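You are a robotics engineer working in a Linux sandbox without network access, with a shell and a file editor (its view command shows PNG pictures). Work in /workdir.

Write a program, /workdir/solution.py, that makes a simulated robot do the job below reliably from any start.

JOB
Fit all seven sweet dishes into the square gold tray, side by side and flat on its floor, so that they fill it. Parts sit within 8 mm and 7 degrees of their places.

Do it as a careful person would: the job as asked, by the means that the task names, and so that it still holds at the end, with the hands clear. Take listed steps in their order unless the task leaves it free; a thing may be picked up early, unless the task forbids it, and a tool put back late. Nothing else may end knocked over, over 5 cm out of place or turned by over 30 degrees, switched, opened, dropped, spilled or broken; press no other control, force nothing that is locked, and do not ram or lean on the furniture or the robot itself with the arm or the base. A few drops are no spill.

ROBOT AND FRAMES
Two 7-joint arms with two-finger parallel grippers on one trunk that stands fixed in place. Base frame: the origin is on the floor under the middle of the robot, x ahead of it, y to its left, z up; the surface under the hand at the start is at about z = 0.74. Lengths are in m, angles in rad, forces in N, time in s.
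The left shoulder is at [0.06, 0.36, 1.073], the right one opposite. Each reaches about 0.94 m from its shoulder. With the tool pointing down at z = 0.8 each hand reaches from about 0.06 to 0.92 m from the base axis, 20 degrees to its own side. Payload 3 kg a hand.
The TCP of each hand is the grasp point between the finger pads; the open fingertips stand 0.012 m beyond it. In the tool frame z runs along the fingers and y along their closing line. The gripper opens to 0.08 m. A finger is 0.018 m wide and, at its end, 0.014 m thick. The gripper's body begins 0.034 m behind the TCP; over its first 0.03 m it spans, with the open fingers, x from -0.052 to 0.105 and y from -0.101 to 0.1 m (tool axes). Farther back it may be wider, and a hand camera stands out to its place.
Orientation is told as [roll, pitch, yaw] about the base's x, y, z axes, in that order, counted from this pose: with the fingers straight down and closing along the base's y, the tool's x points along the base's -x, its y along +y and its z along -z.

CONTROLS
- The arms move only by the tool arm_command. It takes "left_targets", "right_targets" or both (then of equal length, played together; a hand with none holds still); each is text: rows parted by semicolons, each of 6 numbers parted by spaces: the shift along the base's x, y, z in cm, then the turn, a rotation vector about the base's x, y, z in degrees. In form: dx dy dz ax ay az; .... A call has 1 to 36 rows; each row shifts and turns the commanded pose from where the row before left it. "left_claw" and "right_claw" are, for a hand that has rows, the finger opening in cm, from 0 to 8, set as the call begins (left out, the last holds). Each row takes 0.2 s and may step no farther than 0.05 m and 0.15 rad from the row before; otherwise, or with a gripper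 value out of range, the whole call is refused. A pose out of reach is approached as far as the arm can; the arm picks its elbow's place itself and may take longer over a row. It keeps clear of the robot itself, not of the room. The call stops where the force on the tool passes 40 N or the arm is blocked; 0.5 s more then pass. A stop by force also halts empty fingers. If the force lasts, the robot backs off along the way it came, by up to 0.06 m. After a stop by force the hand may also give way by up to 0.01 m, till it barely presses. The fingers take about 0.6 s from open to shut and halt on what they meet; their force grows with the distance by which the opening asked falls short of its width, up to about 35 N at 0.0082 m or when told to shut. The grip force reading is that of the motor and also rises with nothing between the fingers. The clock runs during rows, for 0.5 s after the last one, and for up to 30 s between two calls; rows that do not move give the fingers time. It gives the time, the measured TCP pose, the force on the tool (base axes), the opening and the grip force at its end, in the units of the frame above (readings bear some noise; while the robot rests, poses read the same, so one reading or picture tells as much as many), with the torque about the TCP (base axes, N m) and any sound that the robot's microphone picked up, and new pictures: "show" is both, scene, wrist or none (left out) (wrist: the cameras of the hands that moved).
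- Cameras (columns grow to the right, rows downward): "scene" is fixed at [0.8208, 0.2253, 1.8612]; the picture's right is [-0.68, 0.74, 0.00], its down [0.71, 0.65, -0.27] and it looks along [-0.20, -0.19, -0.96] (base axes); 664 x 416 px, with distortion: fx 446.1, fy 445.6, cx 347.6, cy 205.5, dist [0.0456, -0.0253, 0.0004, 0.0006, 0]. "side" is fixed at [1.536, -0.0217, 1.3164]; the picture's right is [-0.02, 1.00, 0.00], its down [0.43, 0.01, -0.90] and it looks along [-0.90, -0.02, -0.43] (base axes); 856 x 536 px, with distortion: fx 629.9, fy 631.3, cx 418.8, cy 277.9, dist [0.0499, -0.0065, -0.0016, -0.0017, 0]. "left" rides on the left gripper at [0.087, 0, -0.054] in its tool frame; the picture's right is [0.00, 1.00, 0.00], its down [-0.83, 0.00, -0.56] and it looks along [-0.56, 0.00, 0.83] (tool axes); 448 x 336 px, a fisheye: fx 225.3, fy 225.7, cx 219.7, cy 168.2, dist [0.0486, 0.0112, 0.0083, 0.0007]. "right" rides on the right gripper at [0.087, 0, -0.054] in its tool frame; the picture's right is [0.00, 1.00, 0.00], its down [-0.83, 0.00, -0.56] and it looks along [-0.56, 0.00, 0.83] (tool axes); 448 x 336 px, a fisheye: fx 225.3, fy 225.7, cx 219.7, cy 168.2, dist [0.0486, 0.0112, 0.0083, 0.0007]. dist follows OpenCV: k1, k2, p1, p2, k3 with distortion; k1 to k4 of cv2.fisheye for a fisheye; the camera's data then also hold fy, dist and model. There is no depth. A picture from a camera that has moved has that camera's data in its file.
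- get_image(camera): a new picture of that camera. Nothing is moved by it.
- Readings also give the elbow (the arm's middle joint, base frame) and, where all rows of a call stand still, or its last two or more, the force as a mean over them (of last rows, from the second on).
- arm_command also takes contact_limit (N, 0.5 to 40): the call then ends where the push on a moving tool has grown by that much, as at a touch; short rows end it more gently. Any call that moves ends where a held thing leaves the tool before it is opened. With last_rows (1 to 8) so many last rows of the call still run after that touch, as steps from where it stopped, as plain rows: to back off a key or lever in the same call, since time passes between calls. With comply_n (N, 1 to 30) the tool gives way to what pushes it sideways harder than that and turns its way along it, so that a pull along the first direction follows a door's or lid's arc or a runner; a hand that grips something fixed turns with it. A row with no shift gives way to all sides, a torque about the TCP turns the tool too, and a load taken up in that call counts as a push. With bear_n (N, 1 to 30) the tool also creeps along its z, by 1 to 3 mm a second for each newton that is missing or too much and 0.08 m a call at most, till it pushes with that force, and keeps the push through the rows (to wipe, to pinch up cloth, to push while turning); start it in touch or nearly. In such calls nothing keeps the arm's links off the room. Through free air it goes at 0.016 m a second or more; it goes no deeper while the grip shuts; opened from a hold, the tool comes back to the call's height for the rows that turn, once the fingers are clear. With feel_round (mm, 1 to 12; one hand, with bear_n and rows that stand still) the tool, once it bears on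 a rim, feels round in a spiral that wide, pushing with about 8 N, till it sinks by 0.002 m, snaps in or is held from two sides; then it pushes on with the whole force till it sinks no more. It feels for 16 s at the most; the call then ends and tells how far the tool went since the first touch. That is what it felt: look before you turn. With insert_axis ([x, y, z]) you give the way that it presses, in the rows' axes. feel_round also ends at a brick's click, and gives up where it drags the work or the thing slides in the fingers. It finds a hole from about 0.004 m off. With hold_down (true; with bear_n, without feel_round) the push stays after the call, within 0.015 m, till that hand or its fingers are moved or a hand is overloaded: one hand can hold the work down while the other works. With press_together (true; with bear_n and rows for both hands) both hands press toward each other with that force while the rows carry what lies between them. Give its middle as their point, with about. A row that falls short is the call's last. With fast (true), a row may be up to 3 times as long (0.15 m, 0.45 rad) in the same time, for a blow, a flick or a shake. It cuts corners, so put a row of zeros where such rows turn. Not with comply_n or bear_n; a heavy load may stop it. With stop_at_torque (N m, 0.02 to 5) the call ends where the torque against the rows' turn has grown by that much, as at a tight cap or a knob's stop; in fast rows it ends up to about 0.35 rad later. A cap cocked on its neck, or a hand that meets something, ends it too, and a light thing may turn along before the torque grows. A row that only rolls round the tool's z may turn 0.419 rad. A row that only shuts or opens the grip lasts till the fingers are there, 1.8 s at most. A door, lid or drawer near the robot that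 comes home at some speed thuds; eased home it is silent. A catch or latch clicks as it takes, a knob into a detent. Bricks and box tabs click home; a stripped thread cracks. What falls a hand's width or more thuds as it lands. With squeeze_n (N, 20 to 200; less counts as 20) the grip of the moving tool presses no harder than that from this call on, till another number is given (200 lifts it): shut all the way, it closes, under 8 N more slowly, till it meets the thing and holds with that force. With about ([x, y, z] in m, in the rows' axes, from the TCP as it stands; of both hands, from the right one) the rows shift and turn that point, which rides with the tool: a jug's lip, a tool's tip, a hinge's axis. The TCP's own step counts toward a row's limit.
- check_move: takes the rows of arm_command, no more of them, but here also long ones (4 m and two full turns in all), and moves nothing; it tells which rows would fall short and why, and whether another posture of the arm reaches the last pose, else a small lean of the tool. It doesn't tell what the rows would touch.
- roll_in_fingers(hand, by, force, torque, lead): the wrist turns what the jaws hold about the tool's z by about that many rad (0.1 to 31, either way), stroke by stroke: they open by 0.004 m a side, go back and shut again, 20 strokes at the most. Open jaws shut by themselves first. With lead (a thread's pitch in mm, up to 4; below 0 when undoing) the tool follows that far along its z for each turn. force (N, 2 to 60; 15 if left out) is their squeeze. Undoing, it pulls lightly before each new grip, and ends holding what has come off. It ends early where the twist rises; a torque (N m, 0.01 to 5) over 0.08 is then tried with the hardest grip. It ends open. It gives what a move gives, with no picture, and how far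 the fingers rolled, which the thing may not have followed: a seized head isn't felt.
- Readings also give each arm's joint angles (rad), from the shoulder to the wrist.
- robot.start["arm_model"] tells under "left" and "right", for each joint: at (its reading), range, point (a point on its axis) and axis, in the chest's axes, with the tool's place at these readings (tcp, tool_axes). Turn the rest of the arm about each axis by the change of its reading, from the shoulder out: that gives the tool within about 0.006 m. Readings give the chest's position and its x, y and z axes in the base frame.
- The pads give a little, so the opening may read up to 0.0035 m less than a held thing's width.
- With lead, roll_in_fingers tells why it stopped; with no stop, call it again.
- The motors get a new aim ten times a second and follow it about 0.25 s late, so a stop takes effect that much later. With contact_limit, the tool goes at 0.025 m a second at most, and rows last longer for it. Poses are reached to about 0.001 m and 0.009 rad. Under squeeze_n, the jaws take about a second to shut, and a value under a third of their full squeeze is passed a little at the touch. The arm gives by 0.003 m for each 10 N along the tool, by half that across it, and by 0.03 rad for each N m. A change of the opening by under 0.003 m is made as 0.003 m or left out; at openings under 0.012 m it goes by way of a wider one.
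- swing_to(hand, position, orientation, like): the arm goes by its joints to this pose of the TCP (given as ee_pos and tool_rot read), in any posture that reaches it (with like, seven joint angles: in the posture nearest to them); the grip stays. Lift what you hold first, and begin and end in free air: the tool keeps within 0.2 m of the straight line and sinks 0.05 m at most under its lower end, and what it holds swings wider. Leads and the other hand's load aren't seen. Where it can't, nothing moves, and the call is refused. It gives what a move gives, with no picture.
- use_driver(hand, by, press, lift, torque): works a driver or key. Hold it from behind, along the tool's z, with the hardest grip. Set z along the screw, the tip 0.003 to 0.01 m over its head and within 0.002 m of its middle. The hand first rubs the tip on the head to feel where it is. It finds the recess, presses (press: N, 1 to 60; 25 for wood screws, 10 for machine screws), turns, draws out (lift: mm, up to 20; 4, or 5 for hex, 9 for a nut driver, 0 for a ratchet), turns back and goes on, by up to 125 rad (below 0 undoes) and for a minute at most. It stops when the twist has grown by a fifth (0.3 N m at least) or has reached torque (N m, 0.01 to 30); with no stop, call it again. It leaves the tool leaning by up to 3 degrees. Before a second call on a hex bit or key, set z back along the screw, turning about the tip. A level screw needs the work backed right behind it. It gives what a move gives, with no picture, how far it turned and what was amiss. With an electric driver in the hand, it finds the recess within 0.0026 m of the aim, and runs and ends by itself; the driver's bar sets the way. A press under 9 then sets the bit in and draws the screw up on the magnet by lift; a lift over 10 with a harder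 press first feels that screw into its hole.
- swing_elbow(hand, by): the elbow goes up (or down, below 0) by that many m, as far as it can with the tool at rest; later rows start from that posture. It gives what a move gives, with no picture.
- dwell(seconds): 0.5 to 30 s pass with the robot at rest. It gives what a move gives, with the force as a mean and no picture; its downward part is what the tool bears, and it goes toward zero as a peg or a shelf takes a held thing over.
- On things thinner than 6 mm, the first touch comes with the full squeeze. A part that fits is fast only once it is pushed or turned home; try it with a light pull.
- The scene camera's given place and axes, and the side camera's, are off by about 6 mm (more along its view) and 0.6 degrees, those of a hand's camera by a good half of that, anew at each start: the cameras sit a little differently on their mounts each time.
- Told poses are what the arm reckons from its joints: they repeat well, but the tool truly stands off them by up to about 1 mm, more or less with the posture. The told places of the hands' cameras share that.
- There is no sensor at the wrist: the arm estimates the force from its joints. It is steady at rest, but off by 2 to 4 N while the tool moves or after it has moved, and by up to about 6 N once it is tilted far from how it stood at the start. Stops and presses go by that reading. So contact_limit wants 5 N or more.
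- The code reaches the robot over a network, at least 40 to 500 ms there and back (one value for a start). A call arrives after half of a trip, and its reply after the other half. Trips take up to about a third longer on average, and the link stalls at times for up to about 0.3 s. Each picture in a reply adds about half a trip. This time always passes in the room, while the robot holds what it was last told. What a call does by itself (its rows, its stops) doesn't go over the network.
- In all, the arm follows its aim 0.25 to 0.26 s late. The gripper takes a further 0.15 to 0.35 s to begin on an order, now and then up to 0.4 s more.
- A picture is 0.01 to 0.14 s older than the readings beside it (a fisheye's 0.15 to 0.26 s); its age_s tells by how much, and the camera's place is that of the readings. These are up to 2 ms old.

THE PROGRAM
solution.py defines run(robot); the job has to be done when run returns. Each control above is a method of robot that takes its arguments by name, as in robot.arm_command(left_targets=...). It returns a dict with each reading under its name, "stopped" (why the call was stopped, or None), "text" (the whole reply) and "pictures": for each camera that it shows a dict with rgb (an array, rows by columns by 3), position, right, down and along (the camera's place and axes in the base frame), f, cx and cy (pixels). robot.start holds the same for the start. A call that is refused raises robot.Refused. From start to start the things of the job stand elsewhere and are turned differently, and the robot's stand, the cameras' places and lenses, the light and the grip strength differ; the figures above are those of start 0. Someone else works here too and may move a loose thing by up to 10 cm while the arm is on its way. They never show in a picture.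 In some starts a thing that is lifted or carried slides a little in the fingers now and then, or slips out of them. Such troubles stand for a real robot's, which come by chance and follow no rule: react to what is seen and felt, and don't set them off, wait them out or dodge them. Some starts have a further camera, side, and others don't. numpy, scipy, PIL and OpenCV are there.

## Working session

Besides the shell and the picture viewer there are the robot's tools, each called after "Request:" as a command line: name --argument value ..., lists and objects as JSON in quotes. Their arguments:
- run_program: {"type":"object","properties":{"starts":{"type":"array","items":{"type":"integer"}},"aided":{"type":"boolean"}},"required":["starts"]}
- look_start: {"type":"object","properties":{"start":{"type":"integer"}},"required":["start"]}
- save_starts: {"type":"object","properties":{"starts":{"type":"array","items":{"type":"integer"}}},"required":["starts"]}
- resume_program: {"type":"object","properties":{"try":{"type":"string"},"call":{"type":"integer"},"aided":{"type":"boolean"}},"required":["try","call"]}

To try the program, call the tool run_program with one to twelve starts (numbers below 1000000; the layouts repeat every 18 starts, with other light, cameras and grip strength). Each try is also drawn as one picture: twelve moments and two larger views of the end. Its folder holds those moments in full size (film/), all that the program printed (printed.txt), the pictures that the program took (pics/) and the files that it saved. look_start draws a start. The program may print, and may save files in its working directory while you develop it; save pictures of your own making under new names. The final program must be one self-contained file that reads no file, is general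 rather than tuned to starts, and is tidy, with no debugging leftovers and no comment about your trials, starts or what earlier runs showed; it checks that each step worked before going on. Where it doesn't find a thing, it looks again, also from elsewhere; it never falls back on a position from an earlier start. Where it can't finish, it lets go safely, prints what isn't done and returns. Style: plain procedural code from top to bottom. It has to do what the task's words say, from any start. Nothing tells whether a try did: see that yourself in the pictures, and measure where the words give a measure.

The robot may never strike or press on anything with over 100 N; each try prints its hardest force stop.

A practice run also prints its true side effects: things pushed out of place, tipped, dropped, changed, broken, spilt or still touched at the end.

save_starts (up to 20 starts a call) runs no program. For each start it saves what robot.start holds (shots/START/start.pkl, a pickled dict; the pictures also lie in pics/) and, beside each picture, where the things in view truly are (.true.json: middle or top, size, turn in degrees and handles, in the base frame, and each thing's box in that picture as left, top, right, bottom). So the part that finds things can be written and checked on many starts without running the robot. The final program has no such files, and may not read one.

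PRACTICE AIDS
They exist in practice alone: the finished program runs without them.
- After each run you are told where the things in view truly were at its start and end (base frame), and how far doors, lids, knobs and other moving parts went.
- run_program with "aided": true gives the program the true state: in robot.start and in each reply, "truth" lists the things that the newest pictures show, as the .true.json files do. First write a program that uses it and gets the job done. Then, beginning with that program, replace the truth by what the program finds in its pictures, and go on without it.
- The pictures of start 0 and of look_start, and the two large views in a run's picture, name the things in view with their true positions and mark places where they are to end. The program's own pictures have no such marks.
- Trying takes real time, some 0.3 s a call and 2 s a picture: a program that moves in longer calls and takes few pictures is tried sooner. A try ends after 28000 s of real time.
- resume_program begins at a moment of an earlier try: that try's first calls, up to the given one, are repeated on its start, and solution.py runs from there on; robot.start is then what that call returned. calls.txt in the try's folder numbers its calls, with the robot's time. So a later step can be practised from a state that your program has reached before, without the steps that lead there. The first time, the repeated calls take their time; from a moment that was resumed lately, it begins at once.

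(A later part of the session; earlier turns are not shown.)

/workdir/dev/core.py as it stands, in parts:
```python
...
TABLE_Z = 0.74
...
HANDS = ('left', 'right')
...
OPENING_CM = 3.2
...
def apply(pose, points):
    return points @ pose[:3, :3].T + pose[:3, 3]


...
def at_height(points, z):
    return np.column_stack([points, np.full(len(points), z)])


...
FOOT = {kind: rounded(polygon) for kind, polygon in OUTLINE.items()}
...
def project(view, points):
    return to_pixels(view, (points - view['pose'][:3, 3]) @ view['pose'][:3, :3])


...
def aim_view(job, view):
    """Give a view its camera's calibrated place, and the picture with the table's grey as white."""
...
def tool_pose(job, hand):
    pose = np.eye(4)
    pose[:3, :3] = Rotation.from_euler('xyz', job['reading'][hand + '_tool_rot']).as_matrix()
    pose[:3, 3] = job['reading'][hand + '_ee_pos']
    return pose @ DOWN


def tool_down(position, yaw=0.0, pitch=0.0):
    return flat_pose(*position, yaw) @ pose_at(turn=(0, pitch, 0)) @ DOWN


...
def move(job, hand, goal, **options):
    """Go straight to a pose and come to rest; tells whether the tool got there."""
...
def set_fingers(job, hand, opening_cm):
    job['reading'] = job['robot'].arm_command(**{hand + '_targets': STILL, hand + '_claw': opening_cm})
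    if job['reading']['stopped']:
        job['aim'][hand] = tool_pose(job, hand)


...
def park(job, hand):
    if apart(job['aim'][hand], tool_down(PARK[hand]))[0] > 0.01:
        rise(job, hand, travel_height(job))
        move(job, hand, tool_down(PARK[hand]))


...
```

```bash
cd /workdir && head -c 6000 runs/004_start0/calls.txt; ls runs/004_start0/pics | head; ls shots/0 shots/0/pics
```

```text
1 1.6 s arm_command
2 3.3 s arm_command
3 6.0 s arm_command
4 8.7 s arm_command
5 9.2 s get_image
6 12.1 s arm_command
7 12.5 s get_image
8 15.7 s arm_command
9 16.1 s get_image
10 19.0 s arm_command
11 19.4 s get_image
12 22.6 s arm_command
13 24.7 s arm_command
14 25.1 s get_image
15 28.0 s arm_command
16 28.4 s get_image
17 31.2 s arm_command
18 31.6 s get_image
19 34.5 s arm_command
20 34.9 s get_image
21 40.1 s arm_command
22 40.5 s get_image
23 44.2 s arm_command
24 44.6 s get_image
25 48.4 s arm_command
26 48.8 s get_image
27 53.3 s arm_command
28 57.6 s arm_command
29 58.0 s get_image
30 61.8 s arm_command
31 62.2 s get_image
32 65.9 s arm_command
33 66.3 s get_image
34 72.4 s get_image
35 81.3 s arm_command
36 81.7 s check_move
37 85.0 s arm_command
38 86.7 s arm_command
39 87.1 s get_image
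40 89.9 s arm_command
41 91.4 s arm_command
42 93.2 s arm_command
43 97.1 s arm_command
44 97.5 s get_image
45 100.7 s arm_command
46 101.2 s get_image
47 102.9 s arm_command
48 105.5 s arm_command
49 105.9 s get_image
50 107.6 s arm_command
51 109.5 s arm_command
52 110.0 s get_image
53 114.0 s arm_command
54 114.4 s check_move
55 117.9 s arm_command
56 119.7 s arm_command
57 120.0 s get_image
58 122.9 s arm_command
59 124.4 s arm_command
60 126.1 s arm_command
61 132.0 s arm_command
62 132.4 s get_image
63 135.5 s arm_command
64 136.0 s get_image
65 137.8 s arm_command
66 140.3 s arm_command
67 140.7 s get_image
68 142.4 s arm_command
69 144.3 s arm_command
70 144.8 s get_image
71 151.0 s arm_command
72 151.4 s check_move
73 155.6 s arm_command
74 157.3 s arm_command
75 157.7 s get_image
76 160.6 s arm_command
77 162.1 s arm_command
78 163.8 s arm_command
79 171.3 s arm_command
80 171.7 s get_image
81 174.8 s arm_command
82 175.2 s get_image
83 176.9 s arm_command
84 179.5 s arm_command
85 179.9 s get_image
86 181.5 s arm_command
87 183.4 s arm_command
88 183.8 s get_image
89 184.6 s check_move
90 191.5 s arm_command
91 193.2 s arm_command
92 193.6 s get_image
93 196.4 s arm_command
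94 198.0 s arm_command
95 199.7 s arm_command
96 203.4 s arm_command
97 203.8 s get_image
98 206.8 s arm_command
99 207.3 s get_image
100 209.1 s arm_command
101 211.7 s arm_command
102 212.1 s get_image
103 213.8 s arm_command
104 215.7 s arm_command
105 216.1 s get_image
106 220.1 s arm_command
107 220.5 s check_move
108 223.8 s arm_command
109 225.5 s arm_command
110 225.9 s get_image
111 227.3 s arm_command
112 229.0 s arm_command
113 231.3 s arm_command
114 231.8 s get_image
115 235.5 s arm_command
116 235.9 s get_image
117 237.5 s check_move
118 241.8 s arm_command
119 243.5 s arm_command
120 244.0 s get_image
121 246.8 s arm_command
122 248.3 s arm_command
123 250.0 s arm_command
124 251.5 s arm_command
125 253.0 s arm_command
126 255.3 s arm_command
127 255.8 s get_image
128 259.5 s arm_command
129 259.9 s get_image
130 261.4 s check_move
131 265.5 s arm_command
132 267.2 s arm_command
133 267.6 s get_image
134 268.9 s arm_command
135 270.6 s arm_command
136 272.8 s arm_command
137 273.2 s get_image
138 276.9 s arm_command
139 277.3 s get_image
140 278.7 s check_move
141 282.8 s arm_command
142 284.5 s arm_command
143 284.9 s get_image
144 286.3 s arm_command
145 288.0 s arm_command
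146 290.1 s arm_command
147 290.5 s get_image
148 294.1 s arm_command
149 294.5 s get_image
150 296.0 s check_move
151 300.1 s arm_command
152 301.8 s arm_command
153 302.2 s get_image
154 305.0 s arm_command
155 306.8 s arm_command
156 308.5 s arm_command
157 312.0 s arm_command
158 312.4 s get_image
159 315.4 s arm_command
160 315.8 s get_image
161 317.6 s arm_command
162 320.2 s arm_command
163 320.6 s get_image
164 322.2 s arm_command
165 324.1 s arm_command
166 324.5 s get_image
167 325.4 s check_move
168 328.3 s arm_command
169 330.1 s arm_command
170 330.5 s get_image
171 333.3 s arm_command
172 334.8 s arm_command
173 336.6 s arm_command
174 342.5 s arm_command
175 342.9 s get_image
176 345.9 s arm_command
177 346.3 s get_image
178 348.1 s arm_command
179 350.7 s arm_command
180 351.1 s get_image
181 352.9 s arm_command
182 354.9 s arm_command
183 355.3 s get_image
184 356.1 s check_move
185 359.2 s arm_command
186 360.9 s arm_command
187 361.3 s get_image
188 364.2 s arm_command
189 365.8 s arm_command
190 367.5 s arm_command
191 369.8 s arm_command
192 370.2 s get_image
193 373.3 s arm_command
194 373.7 s get_image
195 375.5 s arm_command
196 378.0 s arm_command
197 378.4 s get_image
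198 380.2 s arm_command
199 382.1 s arm_command
200 382.5 s get_image
201 384.9 s arm_command
202 385.4 s get_image
203 389.3 s arm_command
204 389.7 s get_image
205 393.9 s arm_command
000_left.json
000_left.png
000_right.json
000_right.png
000_scene.json
000_scene.png
000_side.json
000_side.png
006_left.json
006_left.png
shots/0:
pics
start.pkl

shots/0/pics:
000_left.json
000_left.png
000_left.true.json
000_right.json
000_right.png
000_right.true.json
000_scene.json
000_scene.png
000_scene.true.json
000_side.json
000_side.png
000_side.true.json
```

```bash
cd /workdir && cat > dev/exp1.py <<'EOF'


def run(robot):
    job = {'robot': robot, 'reading': robot.start, 'table': TABLE_Z, 'dishes': [], 'tray': None,
           'mount': {hand: np.zeros(6) for hand in HANDS}}
    job['aim'] = {hand: tool_pose(job, hand) for hand in HANDS}
    def show(tag):
        out = []
        for hand in HANDS:
            t = tool_pose(job, hand); a = job['aim'][hand]
            out.append('%s d %s r %s' % (hand, np.round((t[:3, 3] - a[:3, 3]) * 1000, 1), np.round(np.degrees(Rotation.from_matrix(t[:3, :3] @ a[:3, :3].T).as_rotvec()), 2)))
        print('%-22s' % tag, job['reading']['t'], ' | '.join(out), job['reading'].get('stopped'))
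    show('start')
    for hand in HANDS:
        set_fingers(job, hand, OPENING_CM); show('fingers ' + hand)
    park(job, 'right'); show('park')
    hand = 'left'
    for rep in range(3):
        for yaw in (0.0, 2.6, -1.5):
            for z, opt in ((0.95, {}), (0.90, {}), (0.87, dict(contact_limit=8)), (0.95, {})):
                move(job, hand, tool_down((0.62, 0.1, z), yaw - 1.2), **opt); show('z %.2f yaw %.1f %s' % (z, yaw, 'CL' if opt else ''))
            set_fingers(job, hand, 0); show('shut')
            set_fingers(job, hand, 3.2); show('open')
        park(job, 'left'); show('park left')
        move(job, 'right', tool_down((0.62, -0.1, 0.9))); show('right out')
        park(job, 'right'); show('park right')
EOF
cat dev/core.py dev/exp1.py > solution.py
```

```text
(no output)
```

Request:
run_program --starts '[0]' --aided true

```text
start 0: the program ran to its end; ended at 171 s after 66 calls; force stops 0; side effects: none; picture: runs/005_start0/film.png
truly, at the start (base frame, m): gold sweet tray middle [0.653, 0.024, 0.751], turned -90.0 degrees; large teal dish middle [0.667, 0.222, 0.767], turned 2.0 degrees; large teal dish middle [0.64, -0.223, 0.767], turned 173.0 degrees; cream dish middle [0.571, -0.433, 0.767], turned -20.0 degrees; slanted blue dish middle [0.762, -0.448, 0.767], turned 92.0 degrees; small pink dish middle [0.829, 0.23, 0.767], turned 71.0 degrees; square yellow dish middle [0.692, 0.431, 0.767], turned -62.0 degrees; small pink dish middle [0.483, 0.235, 0.767], turned -177.0 degrees
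truly, at the end (base frame, m): gold sweet tray middle [0.653, 0.024, 0.751], turned -90.0 degrees; large teal dish middle [0.667, 0.222, 0.767], turned 2.0 degrees; large teal dish middle [0.64, -0.223, 0.767], turned 173.0 degrees; cream dish middle [0.571, -0.433, 0.767], turned -20.0 degrees; slanted blue dish middle [0.762, -0.448, 0.767], turned 92.0 degrees; small pink dish middle [0.829, 0.23, 0.767], turned 71.0 degrees; square yellow dish middle [0.692, 0.431, 0.767], turned -62.0 degrees; small pink dish middle [0.483, 0.235, 0.767], turned -177.0 degrees
  0.11] None
z 0.90 yaw 0.0         121.0 left d [-1.6 -0.4 -0.7] r [-0.21 -0.08 -0.06] | right d [-0.1  0.2  0. ] r [0. 0. 0.] None
z 0.87 yaw 0.0 CL      123.5 left d [-1.2 -0.3  0. ] r [-0.21 -0.08 -0.06] | right d [0.  0.2 0. ] r [0.   0.   0.11] None
z 0.95 yaw 0.0         125.3 left d [-1.3  0.2 -0.7] r [-0.04  0.11 -0.17] | right d [-0.1  0.3  0. ] r [0.   0.   0.11] None
shut                   126.8 left d [-1.3  0.1 -0.7] r [-0.04  0.11 -0.17] | right d [0.  0.2 0. ] r [0.   0.   0.11] None
open                   128.3 left d [-1.3  0.1 -0.7] r [-0.04  0.11 -0.17] | right d [0.  0.2 0. ] r [0.   0.   0.11] None
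z 0.95 yaw 2.6         133.4 left d [-0.9 -0.4  0.1] r [ 0.02  0.11 -0.23] | right d [0.  0.2 0. ] r [0.   0.   0.11] None
z 0.90 yaw 2.6         135.1 left d [-1.2 -0.4 -0.2] r [ 0.02  0.11 -0.23] | right d [0.  0.3 0. ] r [0.   0.   0.11] None
z 0.87 yaw 2.6 CL      137.6 left d [-1.2  0.1  0. ] r [ 0.02  0.11 -0.23] | right d [0.  0.3 0. ] r [0.   0.   0.11] None
z 0.95 yaw 2.6         139.3 left d [-1.  -0.3  0. ] r [ 0.02  0.11 -0.23] | right d [-0.1  0.3  0. ] r [0.   0.   0.11] None
shut                   140.9 left d [-1.  -0.3 -0.2] r [ 0.02  0.11 -0.23] | right d [0.  0.2 0. ] r [0.   0.   0.11] None
open                   142.4 left d [-1.  -0.3 -0.2] r [ 0.02  0.11 -0.23] | right d [0.  0.2 0. ] r [0.   0.   0.11] None
z 0.95 yaw -1.5        149.7 left d [-0.8  0.1 -0.2] r [-0.15  0.05 -0.11] | right d [-0.2  0.3  0. ] r [0.   0.   0.11] None
z 0.90 yaw -1.5        151.4 left d [-1.   0.2  0.1] r [-0.1  -0.05 -0.11] | right d [-0.2  0.3  0. ] r [0. 0. 0.] None
z 0.87 yaw -1.5 CL     154.0 left d [-1.  -0.3  0.2] r [-0.1  -0.05 -0.11] | right d [-0.2  0.3  0. ] r [0.   0.   0.11] None
z 0.95 yaw -1.5        155.7 left d [-0.9 -0.1  0.1] r [-0.1  -0.05 -0.11] | right d [-0.3  0.4  0. ] r [0.   0.   0.11] None
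shut                   157.2 left d [-0.9 -0.1  0.1] r [-0.1  -0.05 -0.11] | right d [-0.2  0.4  0. ] r [0.   0.   0.11] None
open                   158.7 left d [-0.9 -0.1  0.1] r [-0.1  -0.05 -0.11] | right d [-0.2  0.4  0. ] r [0.   0.   0.11] None
park left              164.1 left d [-1.4 -0.2 -0.4] r [ 0.    0.11 -0.11] | right d [-0.2  0.6  0. ] r [0.   0.   0.11] None
right out              167.4 left d [-1.  -0.4 -0.4] r [ 0.    0.11 -0.11] | right d [-0.2  0.4  0.1] r [0.   0.   0.11] None
park right             170.8 left d [-0.9 -0.2 -0.4] r [ 0.    0.11 -0.11] | right d [-0.3  0.   0. ] r [ 0.   -0.11  0.11] None
```

```bash
cd /workdir && cut -c1-150 runs/005_start0/printed.txt
```

```text
start                  0.0 left d [0. 0. 0.] r [0. 0. 0.] | right d [0. 0. 0.] r [0. 0. 0.] None
fingers left           1.6 left d [ 0.  -0.4 -0.2] r [ 0.   -0.   -0.06] | right d [ 0.   0.  -0.1] r [0. 0. 0.] None
fingers right          3.3 left d [ 0.  -0.4 -0.2] r [ 0.   -0.   -0.06] | right d [0.  0.1 0. ] r [0. 0. 0.] None
park                   6.0 left d [ 0.1 -0.5  0. ] r [ 0.   -0.   -0.06] | right d [-0.2  0.4 -0.4] r [0. 0. 0.] None
z 0.95 yaw 0.0         9.1 left d [ 0.   0.2 -0.2] r [-0.06  0.16 -0.06] | right d [-0.1  0.2  0.1] r [0. 0. 0.] None
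z 0.90 yaw 0.0         10.8 left d [ 0.2 -0.1  0.2] r [-0.06  0.16 -0.06] | right d [-0.1  0.3  0.1] r [0. 0. 0.] None
z 0.87 yaw 0.0 CL      13.3 left d [-0.2 -0.1 -0.1] r [-0.06  0.16 -0.06] | right d [-0.1  0.4  0.1] r [0.   0.   0.11] None
z 0.95 yaw 0.0         15.0 left d [-0.3  0.7  0.3] r [-0.06  0.16 -0.06] | right d [-0.1  0.5  0.1] r [0.   0.   0.11] None
shut                   16.6 left d [-0.2  0.6  0.2] r [-0.06  0.16 -0.06] | right d [-0.1  0.3  0.1] r [0. 0. 0.] None
open                   18.1 left d [-0.2  0.6  0.2] r [-0.06  0.16 -0.06] | right d [-0.1  0.3  0.1] r [0. 0. 0.] None
z 0.95 yaw 2.6         23.2 left d [-0.1  0.   0.3] r [-0.11  0.02 -0.  ] | right d [-0.1  0.3  0.1] r [0.   0.   0.11] None
z 0.90 yaw 2.6         24.9 left d [-0.4  0.4 -0.2] r [-0.11  0.02 -0.  ] | right d [-0.1  0.3  0.1] r [0. 0. 0.] None
z 0.87 yaw 2.6 CL      27.4 left d [-0.5  0.4  0.2] r [-0.11  0.02 -0.  ] | right d [-0.1  0.3  0.1] r [0.   0.   0.11] None
z 0.95 yaw 2.6         29.1 left d [-0.3  0.   0.4] r [-0.11  0.02 -0.  ] | right d [-0.2  0.4  0.1] r [0.   0.   0.11] None
shut                   30.6 left d [-0.3  0.   0.2] r [-0.11  0.02 -0.  ] | right d [-0.1  0.4  0.1] r [0.   0.   0.11] None
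open                   32.1 left d [-0.3  0.   0.2] r [-0.11  0.02 -0.  ] | right d [-0.1  0.4  0.1] r [0.   0.   0.11] None
z 0.95 yaw -1.5        39.5 left d [0.  0.2 0.2] r [ 0.18 -0.11 -0.11] | right d [-0.1  0.4  0.1] r [0.   0.   0.11] None
z 0.90 yaw -1.5        41.2 left d [0.4 0.1 0.2] r [ 0.18 -0.11 -0.11] | right d [0.  0.3 0.1] r [0. 0. 0.] None
z 0.87 yaw -1.5 CL     43.7 left d [-0.3  0.3 -0.1] r [ 0.18 -0.11 -0.11] | right d [-0.1  0.3  0.1] r [0. 0. 0.] None
z 0.95 yaw -1.5        45.4 left d [-0.2  0.2 -0.1] r [ 0.18 -0.11  0.  ] | right d [-0.2  0.4  0.1] r [0.   0.   0.11] None
shut                   46.9 left d [-0.1  0.1  0. ] r [ 0.2  -0.16 -0.11] | right d [-0.1  0.3  0.1] r [0. 0. 0.] None
open                   48.4 left d [-0.1  0.1  0. ] r [ 0.2  -0.16 -0.11] | right d [-0.1  0.3  0.1] r [0. 0. 0.] None
park left              53.8 left d [0.3 0.1 0.2] r [ 0.11  0.23 -0.11] | right d [ 0.2  0.4 -0.1] r [0.   0.   0.11] None
right out              57.1 left d [-0.2  0.  -0.2] r [ 0.11  0.23 -0.11] | right d [0.3 0.2 0.1] r [0. 0. 0.] None
park right             60.4 left d [-0.2 -0.1 -0.2] r [ 0.11  0.23 -0.11] | right d [-0.5  0.1  0. ] r [ 0.   -0.11  0.11] None
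z 0.95 yaw 0.0         63.9 left d [-1.1 -0.2 -0.8] r [ 0.08 -0.21  0.06] | right d [-0.1  0.6  0. ] r [0.   0.   0.11] None
z 0.90 yaw 0.0         65.6 left d [-0.8  0.1 -0.5] r [-0.02 -0.26  0.06] | right d [-0.1  0.6  0. ] r [0. 0. 0.] None
z 0.87 yaw 0.0 CL      68.2 left d [-0.5  0.2  0.4] r [ 0.08 -0.21  0.06] | right d [-0.1  0.6  0. ] r [0. 0. 0.] None
z 0.95 yaw 0.0         69.9 left d [-0.6  0.  -0.2] r [-0.02 -0.26  0.06] | right d [-0.1  0.5  0.1] r [0.   0.   0.11] None
shut                   71.4 left d [-0.5  0.1 -0.4] r [-0.02 -0.26  0.06] | right d [-0.1  0.5  0. ] r [0.   0.   0.11] None
open                   72.9 left d [-0.5  0.  -0.4] r [-0.02 -0.26  0.06] | right d [-0.1  0.5  0. ] r [0.   0.   0.11] None
z 0.95 yaw 2.6         78.0 left d [-0.5  0.  -0.3] r [ 0.    0.   -0.23] | right d [0.  0.5 0. ] r [0.   0.   0.11] None
z 0.90 yaw 2.6         79.7 left d [-0.3  0.1  0.1] r [ 0.    0.   -0.23] | right d [0.  0.4 0. ] r [0. 0. 0.] None
z 0.87 yaw 2.6 CL      82.2 left d [-0.6 -0.4  0.1] r [ 0.    0.   -0.23] | right d [0.  0.5 0. ] r [0.   0.   0.11] None
z 0.95 yaw 2.6         84.0 left d [-0.8  0.3  0. ] r [ 0.    0.   -0.23] | right d [-0.1  0.6  0.1] r [0.   0.   0.11] None
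shut                   85.5 left d [-0.8  0.2 -0.1] r [ 0.    0.   -0.23] | right d [0.  0.5 0. ] r [0.   0.   0.11] None
open                   87.2 left d [-0.7  0.2 -0.1] r [ 0.    0.   -0.23] | right d [0.  0.5 0.1] r [0.   0.   0.11] None
z 0.95 yaw -1.5        94.5 left d [-0.6  0.2  0.2] r [0.26 0.12 0.06] | right d [0.  0.5 0. ] r [0.   0.   0.11] None
z 0.90 yaw -1.5        96.2 left d [-1.  -0.3 -0.1] r [0.26 0.12 0.06] | right d [0.  0.5 0. ] r [0.   0.   0.11] None
z 0.87 yaw -1.5 CL     98.7 left d [-0.5 -0.2  0. ] r [0.31 0.02 0.06] | right d [0.  0.5 0. ] r [0.   0.   0.11] None
z 0.95 yaw -1.5        100.5 left d [-0.8  0.2  0.3] r [0.31 0.02 0.06] | right d [-0.1  0.6  0.1] r [0.   0.   0.11] None
shut                   102.2 left d [-0.8  0.1  0.2] r [0.26 0.12 0.06] | right d [0.  0.5 0. ] r [0.   0.   0.11] None
open                   103.7 left d [-0.8  0.1  0.2] r [0.26 0.12 0.06] | right d [0.  0.5 0.1] r [0.   0.   0.11] None
park left              109.0 left d [-1.2  0.4 -0.6] r [-0.11  0.   -0.11] | right d [-0.2  0.6  0.1] r [0.   0.   0.11] None
right out              112.3 left d [-1.1  0.4 -0.5] r [-0.11  0.   -0.23] | right d [0.1 0.2 0. ] r [0.   0.   0.11] None
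park right             115.7 left d [-0.7  0.3 -0.7] r [-0.11  0.   -0.23] | right d [-0.4  0.6  0. ] r [ 0.   -0.11  0.  ] None
z 0.95 yaw 0.0         119.3 left d [-1.4  0.  -0.4] r [-0.21 -0.08 -0.06] | right d [-0.2  0.3  0. ] r [0.   0.   0.11] None
z 0.90 yaw 0.0         121.0 left d [-1.6 -0.4 -0.7] r [-0.21 -0.08 -0.06] | right d [-0.1  0.2  0. ] r [0. 0. 0.] None
z 0.87 yaw 0.0 CL      123.5 left d [-1.2 -0.3  0. ] r [-0.21 -0.08 -0.06] | right d [0.  0.2 0. ] r [0.   0.   0.11] None
z 0.95 yaw 0.0         125.3 left d [-1.3  0.2 -0.7] r [-0.04  0.11 -0.17] | right d [-0.1  0.3  0. ] r [0.   0.   0.11] None
shut                   126.8 left d [-1.3  0.1 -0.7] r [-0.04  0.11 -0.17] | right d [0.  0.2 0. ] r [0.   0.   0.11] None
open                   128.3 left d [-1.3  0.1 -0.7] r [-0.04  0.11 -0.17] | right d [0.  0.2 0. ] r [0.   0.   0.11] None
z 0.95 yaw 2.6         133.4 left d [-0.9 -0.4  0.1] r [ 0.02  0.11 -0.23] | right d [0.  0.2 0. ] r [0.   0.   0.11] None
z 0.90 yaw 2.6         135.1 left d [-1.2 -0.4 -0.2] r [ 0.02  0.11 -0.23] | right d [0.  0.3 0. ] r [0.   0.   0.11] None
z 0.87 yaw 2.6 CL      137.6 left d [-1.2  0.1  0. ] r [ 0.02  0.11 -0.23] | right d [0.  0.3 0. ] r [0.   0.   0.11] None
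z 0.95 yaw 2.6         139.3 left d [-1.  -0.3  0. ] r [ 0.02  0.11 -0.23] | right d [-0.1  0.3  0. ] r [0.   0.   0.11] None
shut                   140.9 left d [-1.  -0.3 -0.2] r [ 0.02  0.11 -0.23] | right d [0.  0.2 0. ] r [0.   0.   0.11] None
open                   142.4 left d [-1.  -0.3 -0.2] r [ 0.02  0.11 -0.23] | right d [0.  0.2 0. ] r [0.   0.   0.11] None
z 0.95 yaw -1.5        149.7 left d [-0.8  0.1 -0.2] r [-0.15  0.05 -0.11] | right d [-0.2  0.3  0. ] r [0.   0.   0.11] None
z 0.90 yaw -1.5        151.4 left d [-1.   0.2  0.1] r [-0.1  -0.05 -0.11] | right d [-0.2  0.3  0. ] r [0. 0. 0.] None
z 0.87 yaw -1.5 CL     154.0 left d [-1.  -0.3  0.2] r [-0.1  -0.05 -0.11] | right d [-0.2  0.3  0. ] r [0.   0.   0.11] None
z 0.95 yaw -1.5        155.7 left d [-0.9 -0.1  0.1] r [-0.1  -0.05 -0.11] | right d [-0.3  0.4  0. ] r [0.   0.   0.11] None
shut                   157.2 left d [-0.9 -0.1  0.1] r [-0.1  -0.05 -0.11] | right d [-0.2  0.4  0. ] r [0.   0.   0.11] None
open                   158.7 left d [-0.9 -0.1  0.1] r [-0.1  -0.05 -0.11] | right d [-0.2  0.4  0. ] r [0.   0.   0.11] None
park left              164.1 left d [-1.4 -0.2 -0.4] r [ 0.    0.11 -0.11] | right d [-0.2  0.6  0. ] r [0.   0.   0.11] None
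right out              167.4 left d [-1.  -0.4 -0.4] r [ 0.    0.11 -0.11] | right d [-0.2  0.4  0.1] r [0.   0.   0.11] None
park right             170.8 left d [-0.9 -0.2 -0.4] r [ 0.    0.11 -0.11] | right d [-0.3  0.   0. ] r [ 0.   -0.11  0.11] None
```

```bash
cd /workdir && cat > dev/exp1.py <<'EOF'


def run(robot):
    r = robot.start
    def show(tag, r): print('%-22s' % tag, r['t'], r['left_ee_pos'], r['left_tool_rot'], r.get('stopped'))
    show('start', r)
    for step in (0.004, 0.014, 0.016, 0.044, 0.056):
        for k in range(2):
            r = robot.arm_command(left_targets=';'.join(['%f 0 0 0 0 %f' % (step, step * 3)] * 36)); show('36 x %.3f = %.2f mm' % (step, step * 360), r)
    for k in range(6):
        r = robot.arm_command(left_targets=';'.join(['3 -1 -1 0 0 0'] * 6 + ['0 0 0 0 0 0'] * 2))
        r = robot.arm_command(left_targets=';'.join(['-3 1 1 0 0 0'] * 6 + ['0 0 0 0 0 0'] * 2)); show('there and back', r)
    for k in range(6):
        r = robot.arm_command(left_targets=';'.join(['3 -1 -1 0 0 0'] * 6 + ['0 0 0 0 0 0'] * 2))
        r = robot.arm_command(right_targets='0 0 0 0 0 0')
        r = robot.arm_command(left_targets=';'.join(['-3 1 1 0 0 0'] * 6 + ['0 0 0 0 0 0'] * 2)); show('with other hand', r)
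    for k in range(6):
        r = robot.arm_command(left_targets=';'.join(['3 -1 -1 0 0 0'] * 6 + ['0 0 0 0 0 0'] * 2))
        robot.get_image(camera='left')
        r = robot.arm_command(left_targets=';'.join(['-3 1 1 0 0 0'] * 6 + ['0 0 0 0 0 0'] * 2)); show('with picture', r)
    for k in range(6):
        r = robot.arm_command(left_targets=';'.join(['0 0 -1 0 0 0'] * 3 + ['0 0 0 0 0 0'] * 2), contact_limit=8)
        r = robot.arm_command(left_targets=';'.join(['0 0 1 0 0 0'] * 3 + ['0 0 0 0 0 0'] * 2)); show('with contact limit', r)
    for k in range(6):
        r = robot.arm_command(left_targets=';'.join(['0 0 -1 0 0 0'] * 3 + ['0 0 0 0 0 0'] * 2))
        r = robot.arm_command(left_targets='0 0 0 0 0 0', left_claw=0)
        r = robot.arm_command(left_targets=';'.join(['0 0 1 0 0 0'] * 3 + ['0 0 0 0 0 0'] * 2), left_claw=3); show('with claw', r)
EOF
cat dev/core.py dev/exp1.py > solution.py
```

```text
(no output)
```

Request:
run_program --starts '[0]' --aided true

```text
start 0: the program ran to its end; ended at 241 s after 88 calls; force stops 0; side effects: none; picture: runs/006_start0/film.png
truly, at the start (base frame, m): gold sweet tray middle [0.653, 0.024, 0.751], turned -90.0 degrees; large teal dish middle [0.667, 0.222, 0.767], turned 2.0 degrees; large teal dish middle [0.64, -0.223, 0.767], turned 173.0 degrees; cream dish middle [0.571, -0.433, 0.767], turned -20.0 degrees; slanted blue dish middle [0.762, -0.448, 0.767], turned 92.0 degrees; small pink dish middle [0.829, 0.23, 0.767], turned 71.0 degrees; square yellow dish middle [0.692, 0.431, 0.767], turned -62.0 degrees; small pink dish middle [0.483, 0.235, 0.767], turned -177.0 degrees
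truly, at the end (base frame, m): gold sweet tray middle [0.653, 0.024, 0.751], turned -90.0 degrees; large teal dish middle [0.667, 0.222, 0.767], turned 2.0 degrees; large teal dish middle [0.64, -0.223, 0.767], turned 173.0 degrees; cream dish middle [0.571, -0.433, 0.767], turned -20.0 degrees; slanted blue dish middle [0.762, -0.448, 0.767], turned 92.0 degrees; small pink dish middle [0.829, 0.23, 0.767], turned 71.0 degrees; square yellow dish middle [0.692, 0.431, 0.767], turned -62.0 degrees; small pink dish middle [0.483, 0.235, 0.767], turned -177.0 degrees
16 mm  72.9 [0.571, 0.1811, 0.9975] [0.002, 0.004, 0.394] None
36 x 0.056 = 20.16 mm  81.0 [0.5921, 0.1812, 0.9977] [0.0, 0.004, 0.499] None
there and back         86.1 [0.5929, 0.1812, 0.9978] [0.0, 0.004, 0.499] None
there and back         91.1 [0.5927, 0.1811, 0.9974] [0.0, 0.004, 0.499] None
there and back         96.1 [0.5926, 0.1813, 0.9978] [0.0, 0.004, 0.499] None
there and back         101.2 [0.593, 0.1815, 0.9977] [0.0, 0.004, 0.499] None
there and back         106.2 [0.5928, 0.1811, 0.9978] [0.0, 0.004, 0.499] None
there and back         111.2 [0.5934, 0.1816, 0.998] [0.0, 0.004, 0.499] None
with other hand        117.4 [0.5927, 0.1814, 0.9976] [0.0, 0.002, 0.499] None
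with other hand        123.5 [0.5923, 0.1816, 0.9978] [0.0, 0.002, 0.499] None
with other hand        129.6 [0.5925, 0.1815, 0.9975] [0.0, 0.002, 0.499] None
with other hand        135.8 [0.5927, 0.1819, 0.9973] [0.0, 0.002, 0.499] None
with other hand        141.9 [0.5926, 0.1808, 0.9976] [0.0, 0.002, 0.499] None
with other hand        148.1 [0.5925, 0.181, 0.9974] [0.0, 0.004, 0.499] None
with picture           153.7 [0.5931, 0.1814, 0.9973] [0.0, 0.004, 0.499] None
with picture           159.3 [0.593, 0.1814, 0.9972] [0.0, 0.004, 0.499] None
with picture           165.0 [0.5926, 0.1814, 0.9976] [0.0, 0.002, 0.499] None
with picture           170.6 [0.593, 0.1815, 0.9978] [0.0, 0.002, 0.499] None
with picture           176.3 [0.5927, 0.1813, 0.9973] [0.0, 0.003, 0.499] None
with picture           182.0 [0.5925, 0.1809, 0.9979] [0.0, 0.002, 0.499] None
with contact limit     186.4 [0.5927, 0.181, 0.9977] [0.0, 0.003, 0.499] None
with contact limit     190.8 [0.5926, 0.1814, 0.9977] [0.0, 0.003, 0.499] None
with contact limit     195.2 [0.5926, 0.1812, 0.9974] [0.0, 0.003, 0.499] None
with contact limit     199.7 [0.5928, 0.1816, 0.9977] [0.0, 0.003, 0.499] None
with contact limit     204.1 [0.5929, 0.1809, 0.9978] [0.0, 0.003, 0.499] None
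with contact limit     208.5 [0.5926, 0.1809, 0.9978] [0.0, 0.003, 0.499] None
with claw              214.2 [0.5925, 0.1813, 0.998] [0.0, 0.003, 0.504] None
with claw              219.6 [0.5926, 0.1811, 0.998] [0.0, 0.004, 0.506] None
with claw              224.9 [0.5928, 0.1814, 0.9976] [0.0, 0.003, 0.504] None
with claw              230.2 [0.5926, 0.1812, 0.9976] [0.0, 0.003, 0.504] None
with claw              235.6 [0.5922, 0.1812, 0.9974] [0.0, 0.003, 0.504] None
with claw              240.9 [0.5925, 0.1813, 0.9976] [0.0, 0.003, 0.504] None
```

```bash
cd /workdir && cut -c1-150 runs/006_start0/printed.txt
```

```text
start                  0.0 [0.499, 0.1814, 0.9977] [0.0, 0.002, 0.001] None
36 x 0.004 = 1.44 mm   8.0 [0.499, 0.1814, 0.9977] [0.0, 0.002, 0.01] None
36 x 0.004 = 1.44 mm   16.1 [0.499, 0.1814, 0.9977] [0.0, 0.002, 0.01] None
36 x 0.014 = 5.04 mm   24.2 [0.5028, 0.181, 0.9977] [0.0, 0.002, 0.037] None
36 x 0.014 = 5.04 mm   32.3 [0.5065, 0.1813, 0.9977] [0.0, 0.002, 0.063] None
36 x 0.016 = 5.76 mm   40.4 [0.5134, 0.1816, 0.9976] [0.0, 0.001, 0.098] None
36 x 0.016 = 5.76 mm   48.5 [0.5205, 0.1811, 0.9978] [0.0, 0.002, 0.124] None
36 x 0.044 = 15.84 mm  56.7 [0.5352, 0.1816, 0.9977] [0.002, 0.003, 0.211] None
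36 x 0.044 = 15.84 mm  64.8 [0.549, 0.1813, 0.9976] [0.0, 0.002, 0.288] None
36 x 0.056 = 20.16 mm  72.9 [0.571, 0.1811, 0.9975] [0.002, 0.004, 0.394] None
36 x 0.056 = 20.16 mm  81.0 [0.5921, 0.1812, 0.9977] [0.0, 0.004, 0.499] None
there and back         86.1 [0.5929, 0.1812, 0.9978] [0.0, 0.004, 0.499] None
there and back         91.1 [0.5927, 0.1811, 0.9974] [0.0, 0.004, 0.499] None
there and back         96.1 [0.5926, 0.1813, 0.9978] [0.0, 0.004, 0.499] None
there and back         101.2 [0.593, 0.1815, 0.9977] [0.0, 0.004, 0.499] None
there and back         106.2 [0.5928, 0.1811, 0.9978] [0.0, 0.004, 0.499] None
there and back         111.2 [0.5934, 0.1816, 0.998] [0.0, 0.004, 0.499] None
with other hand        117.4 [0.5927, 0.1814, 0.9976] [0.0, 0.002, 0.499] None
with other hand        123.5 [0.5923, 0.1816, 0.9978] [0.0, 0.002, 0.499] None
with other hand        129.6 [0.5925, 0.1815, 0.9975] [0.0, 0.002, 0.499] None
with other hand        135.8 [0.5927, 0.1819, 0.9973] [0.0, 0.002, 0.499] None
with other hand        141.9 [0.5926, 0.1808, 0.9976] [0.0, 0.002, 0.499] None
with other hand        148.1 [0.5925, 0.181, 0.9974] [0.0, 0.004, 0.499] None
with picture           153.7 [0.5931, 0.1814, 0.9973] [0.0, 0.004, 0.499] None
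with picture           159.3 [0.593, 0.1814, 0.9972] [0.0, 0.004, 0.499] None
with picture           165.0 [0.5926, 0.1814, 0.9976] [0.0, 0.002, 0.499] None
with picture           170.6 [0.593, 0.1815, 0.9978] [0.0, 0.002, 0.499] None
with picture           176.3 [0.5927, 0.1813, 0.9973] [0.0, 0.003, 0.499] None
with picture           182.0 [0.5925, 0.1809, 0.9979] [0.0, 0.002, 0.499] None
with contact limit     186.4 [0.5927, 0.181, 0.9977] [0.0, 0.003, 0.499] None
with contact limit     190.8 [0.5926, 0.1814, 0.9977] [0.0, 0.003, 0.499] None
with contact limit     195.2 [0.5926, 0.1812, 0.9974] [0.0, 0.003, 0.499] None
with contact limit     199.7 [0.5928, 0.1816, 0.9977] [0.0, 0.003, 0.499] None
with contact limit     204.1 [0.5929, 0.1809, 0.9978] [0.0, 0.003, 0.499] None
with contact limit     208.5 [0.5926, 0.1809, 0.9978] [0.0, 0.003, 0.499] None
with claw              214.2 [0.5925, 0.1813, 0.998] [0.0, 0.003, 0.504] None
with claw              219.6 [0.5926, 0.1811, 0.998] [0.0, 0.004, 0.506] None
with claw              224.9 [0.5928, 0.1814, 0.9976] [0.0, 0.003, 0.504] None
with claw              230.2 [0.5926, 0.1812, 0.9976] [0.0, 0.003, 0.504] None
with claw              235.6 [0.5922, 0.1812, 0.9974] [0.0, 0.003, 0.504] None
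with claw              240.9 [0.5925, 0.1813, 0.9976] [0.0, 0.003, 0.504] None
```

```bash
cd /workdir && cat > dev/util.py <<'EOF'
import sys, pickle, copy
sys.path.insert(0, '/workdir/dev')
import numpy as np, cv2
import core as C
def load(run):
    return pickle.load(open(f'/workdir/runs/{run}/log.pkl', 'rb'))
def job_of(entry, when='after'):
    job = copy.deepcopy(entry[when]); return job
def view_of(entry, job):
    return C.aim_view(job, dict(entry['view']))
def crop(view, pts, pad=25, scale=4, img=None):
    px = C.project(view, pts)
    lo = np.clip(px.min(0) - pad, 0, None).astype(int); hi = np.minimum(px.max(0) + pad, view['rgb'].shape[1::-1]).astype(int)
    im = (view['rgb'] if img is None else img)[lo[1]:hi[1], lo[0]:hi[0]]
    im = cv2.resize(im, None, fx=scale, fy=scale, interpolation=cv2.INTER_CUBIC)
    return np.ascontiguousarray(im), lambda p: ((np.asarray(p) - lo + 0.5) * scale - 0.5)
def tile(ims, cols):
    h = max(i.shape[0] for i in ims); w = max(i.shape[1] for i in ims)
    rows = (len(ims) + cols - 1) // cols
    out = np.zeros((rows * h, cols * w, 3), np.uint8)
    for k, i in enumerate(ims):
        out[k // cols * h:k // cols * h + i.shape[0], k % cols * w:k % cols * w + i.shape[1]] = i
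    return out
def save(name, rgb): cv2.imwrite('/workdir/view/' + name, rgb[..., ::-1])
EOF
cat > /tmp/a.py <<'EOF'
import sys; sys.path.insert(0,'/workdir/dev')
from util import *
L = load('004_start0')
ims=[]
for i in (35, 44, 48, 49, 50, 51):
    ims.append(cv2.resize(L[i]['view']['rgb'], None, fx=1.5, fy=1.5, interpolation=cv2.INTER_CUBIC))
save('sq.png', tile(ims, 2))
EOF
python3 /tmp/a.py
```

```text
(no output)
```

View /workdir/view/sq.png

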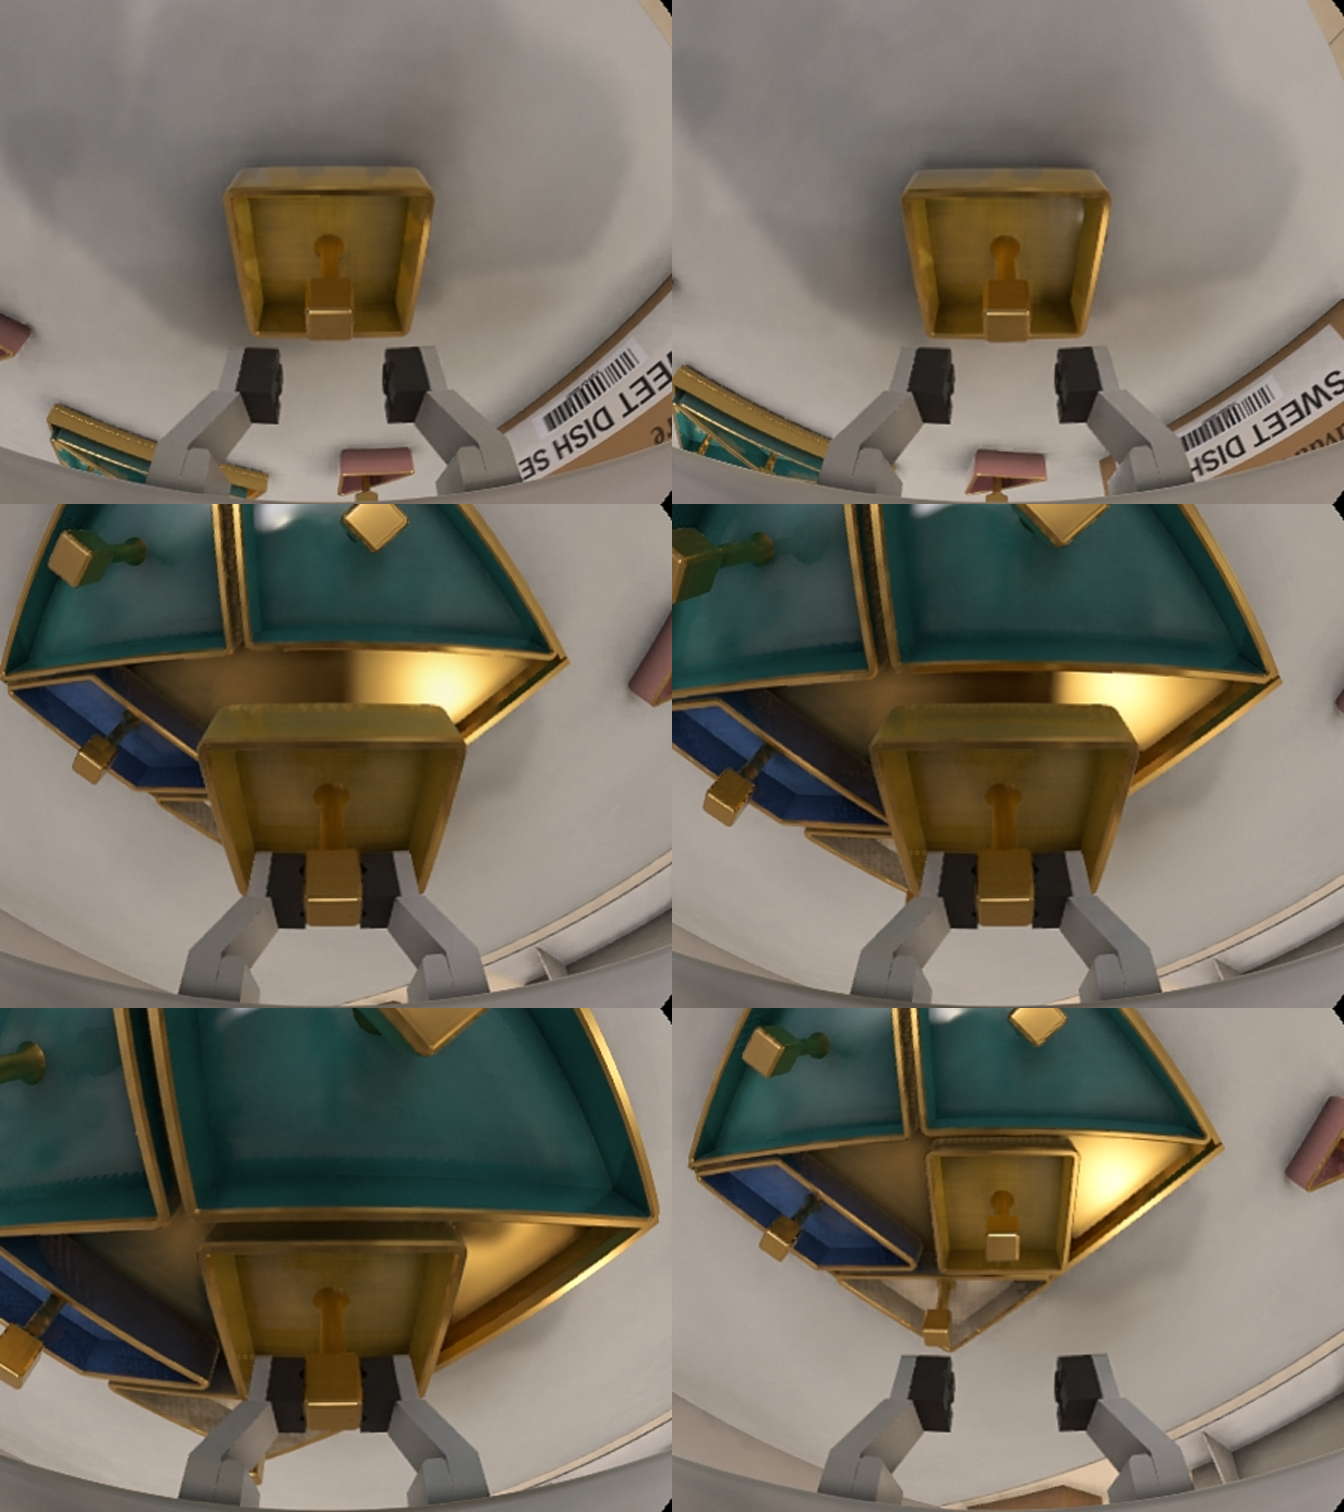

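```bash
cd /workdir && cat > /tmp/a.py <<'EOF'
import sys; sys.path.insert(0,'/workdir/dev')
from util import *
L = load('004_start0')
ims=[]
def grey(x, lo, hi): return np.repeat((np.clip((np.nan_to_num(x)-lo)/(hi-lo),0,1)*255).astype(np.uint8)[...,None],3,2)
for i in (35, 48, 50, 51):
    job = job_of(L[i], 'before'); v = view_of(L[i], job)
    sq = [d for d in L[i]['after']['dishes'] if d['kind']=='square'][0]
    pts = C.apply(sq['pose'], np.vstack([C.at_height(C.FOOT['square'], z) for z in (0, 0.025)]))
    im = v['image']; R,G,B = im[...,0],im[...,1],im[...,2]
    s = 2 if i in (48,50) else 2.5
    for img in (None, grey((R-G)/(R+G+0.02), 0.02, 0.22), grey(B/(R+G+0.02), 0.0, 0.35), grey(np.log(R+G+0.02), -0.8, 1.0)):
        ims.append(crop(v, pts, 10, s, img)[0])
save('sq.png', tile(ims, 4))
EOF
python3 /tmp/a.py
```

```text
(no output)
```

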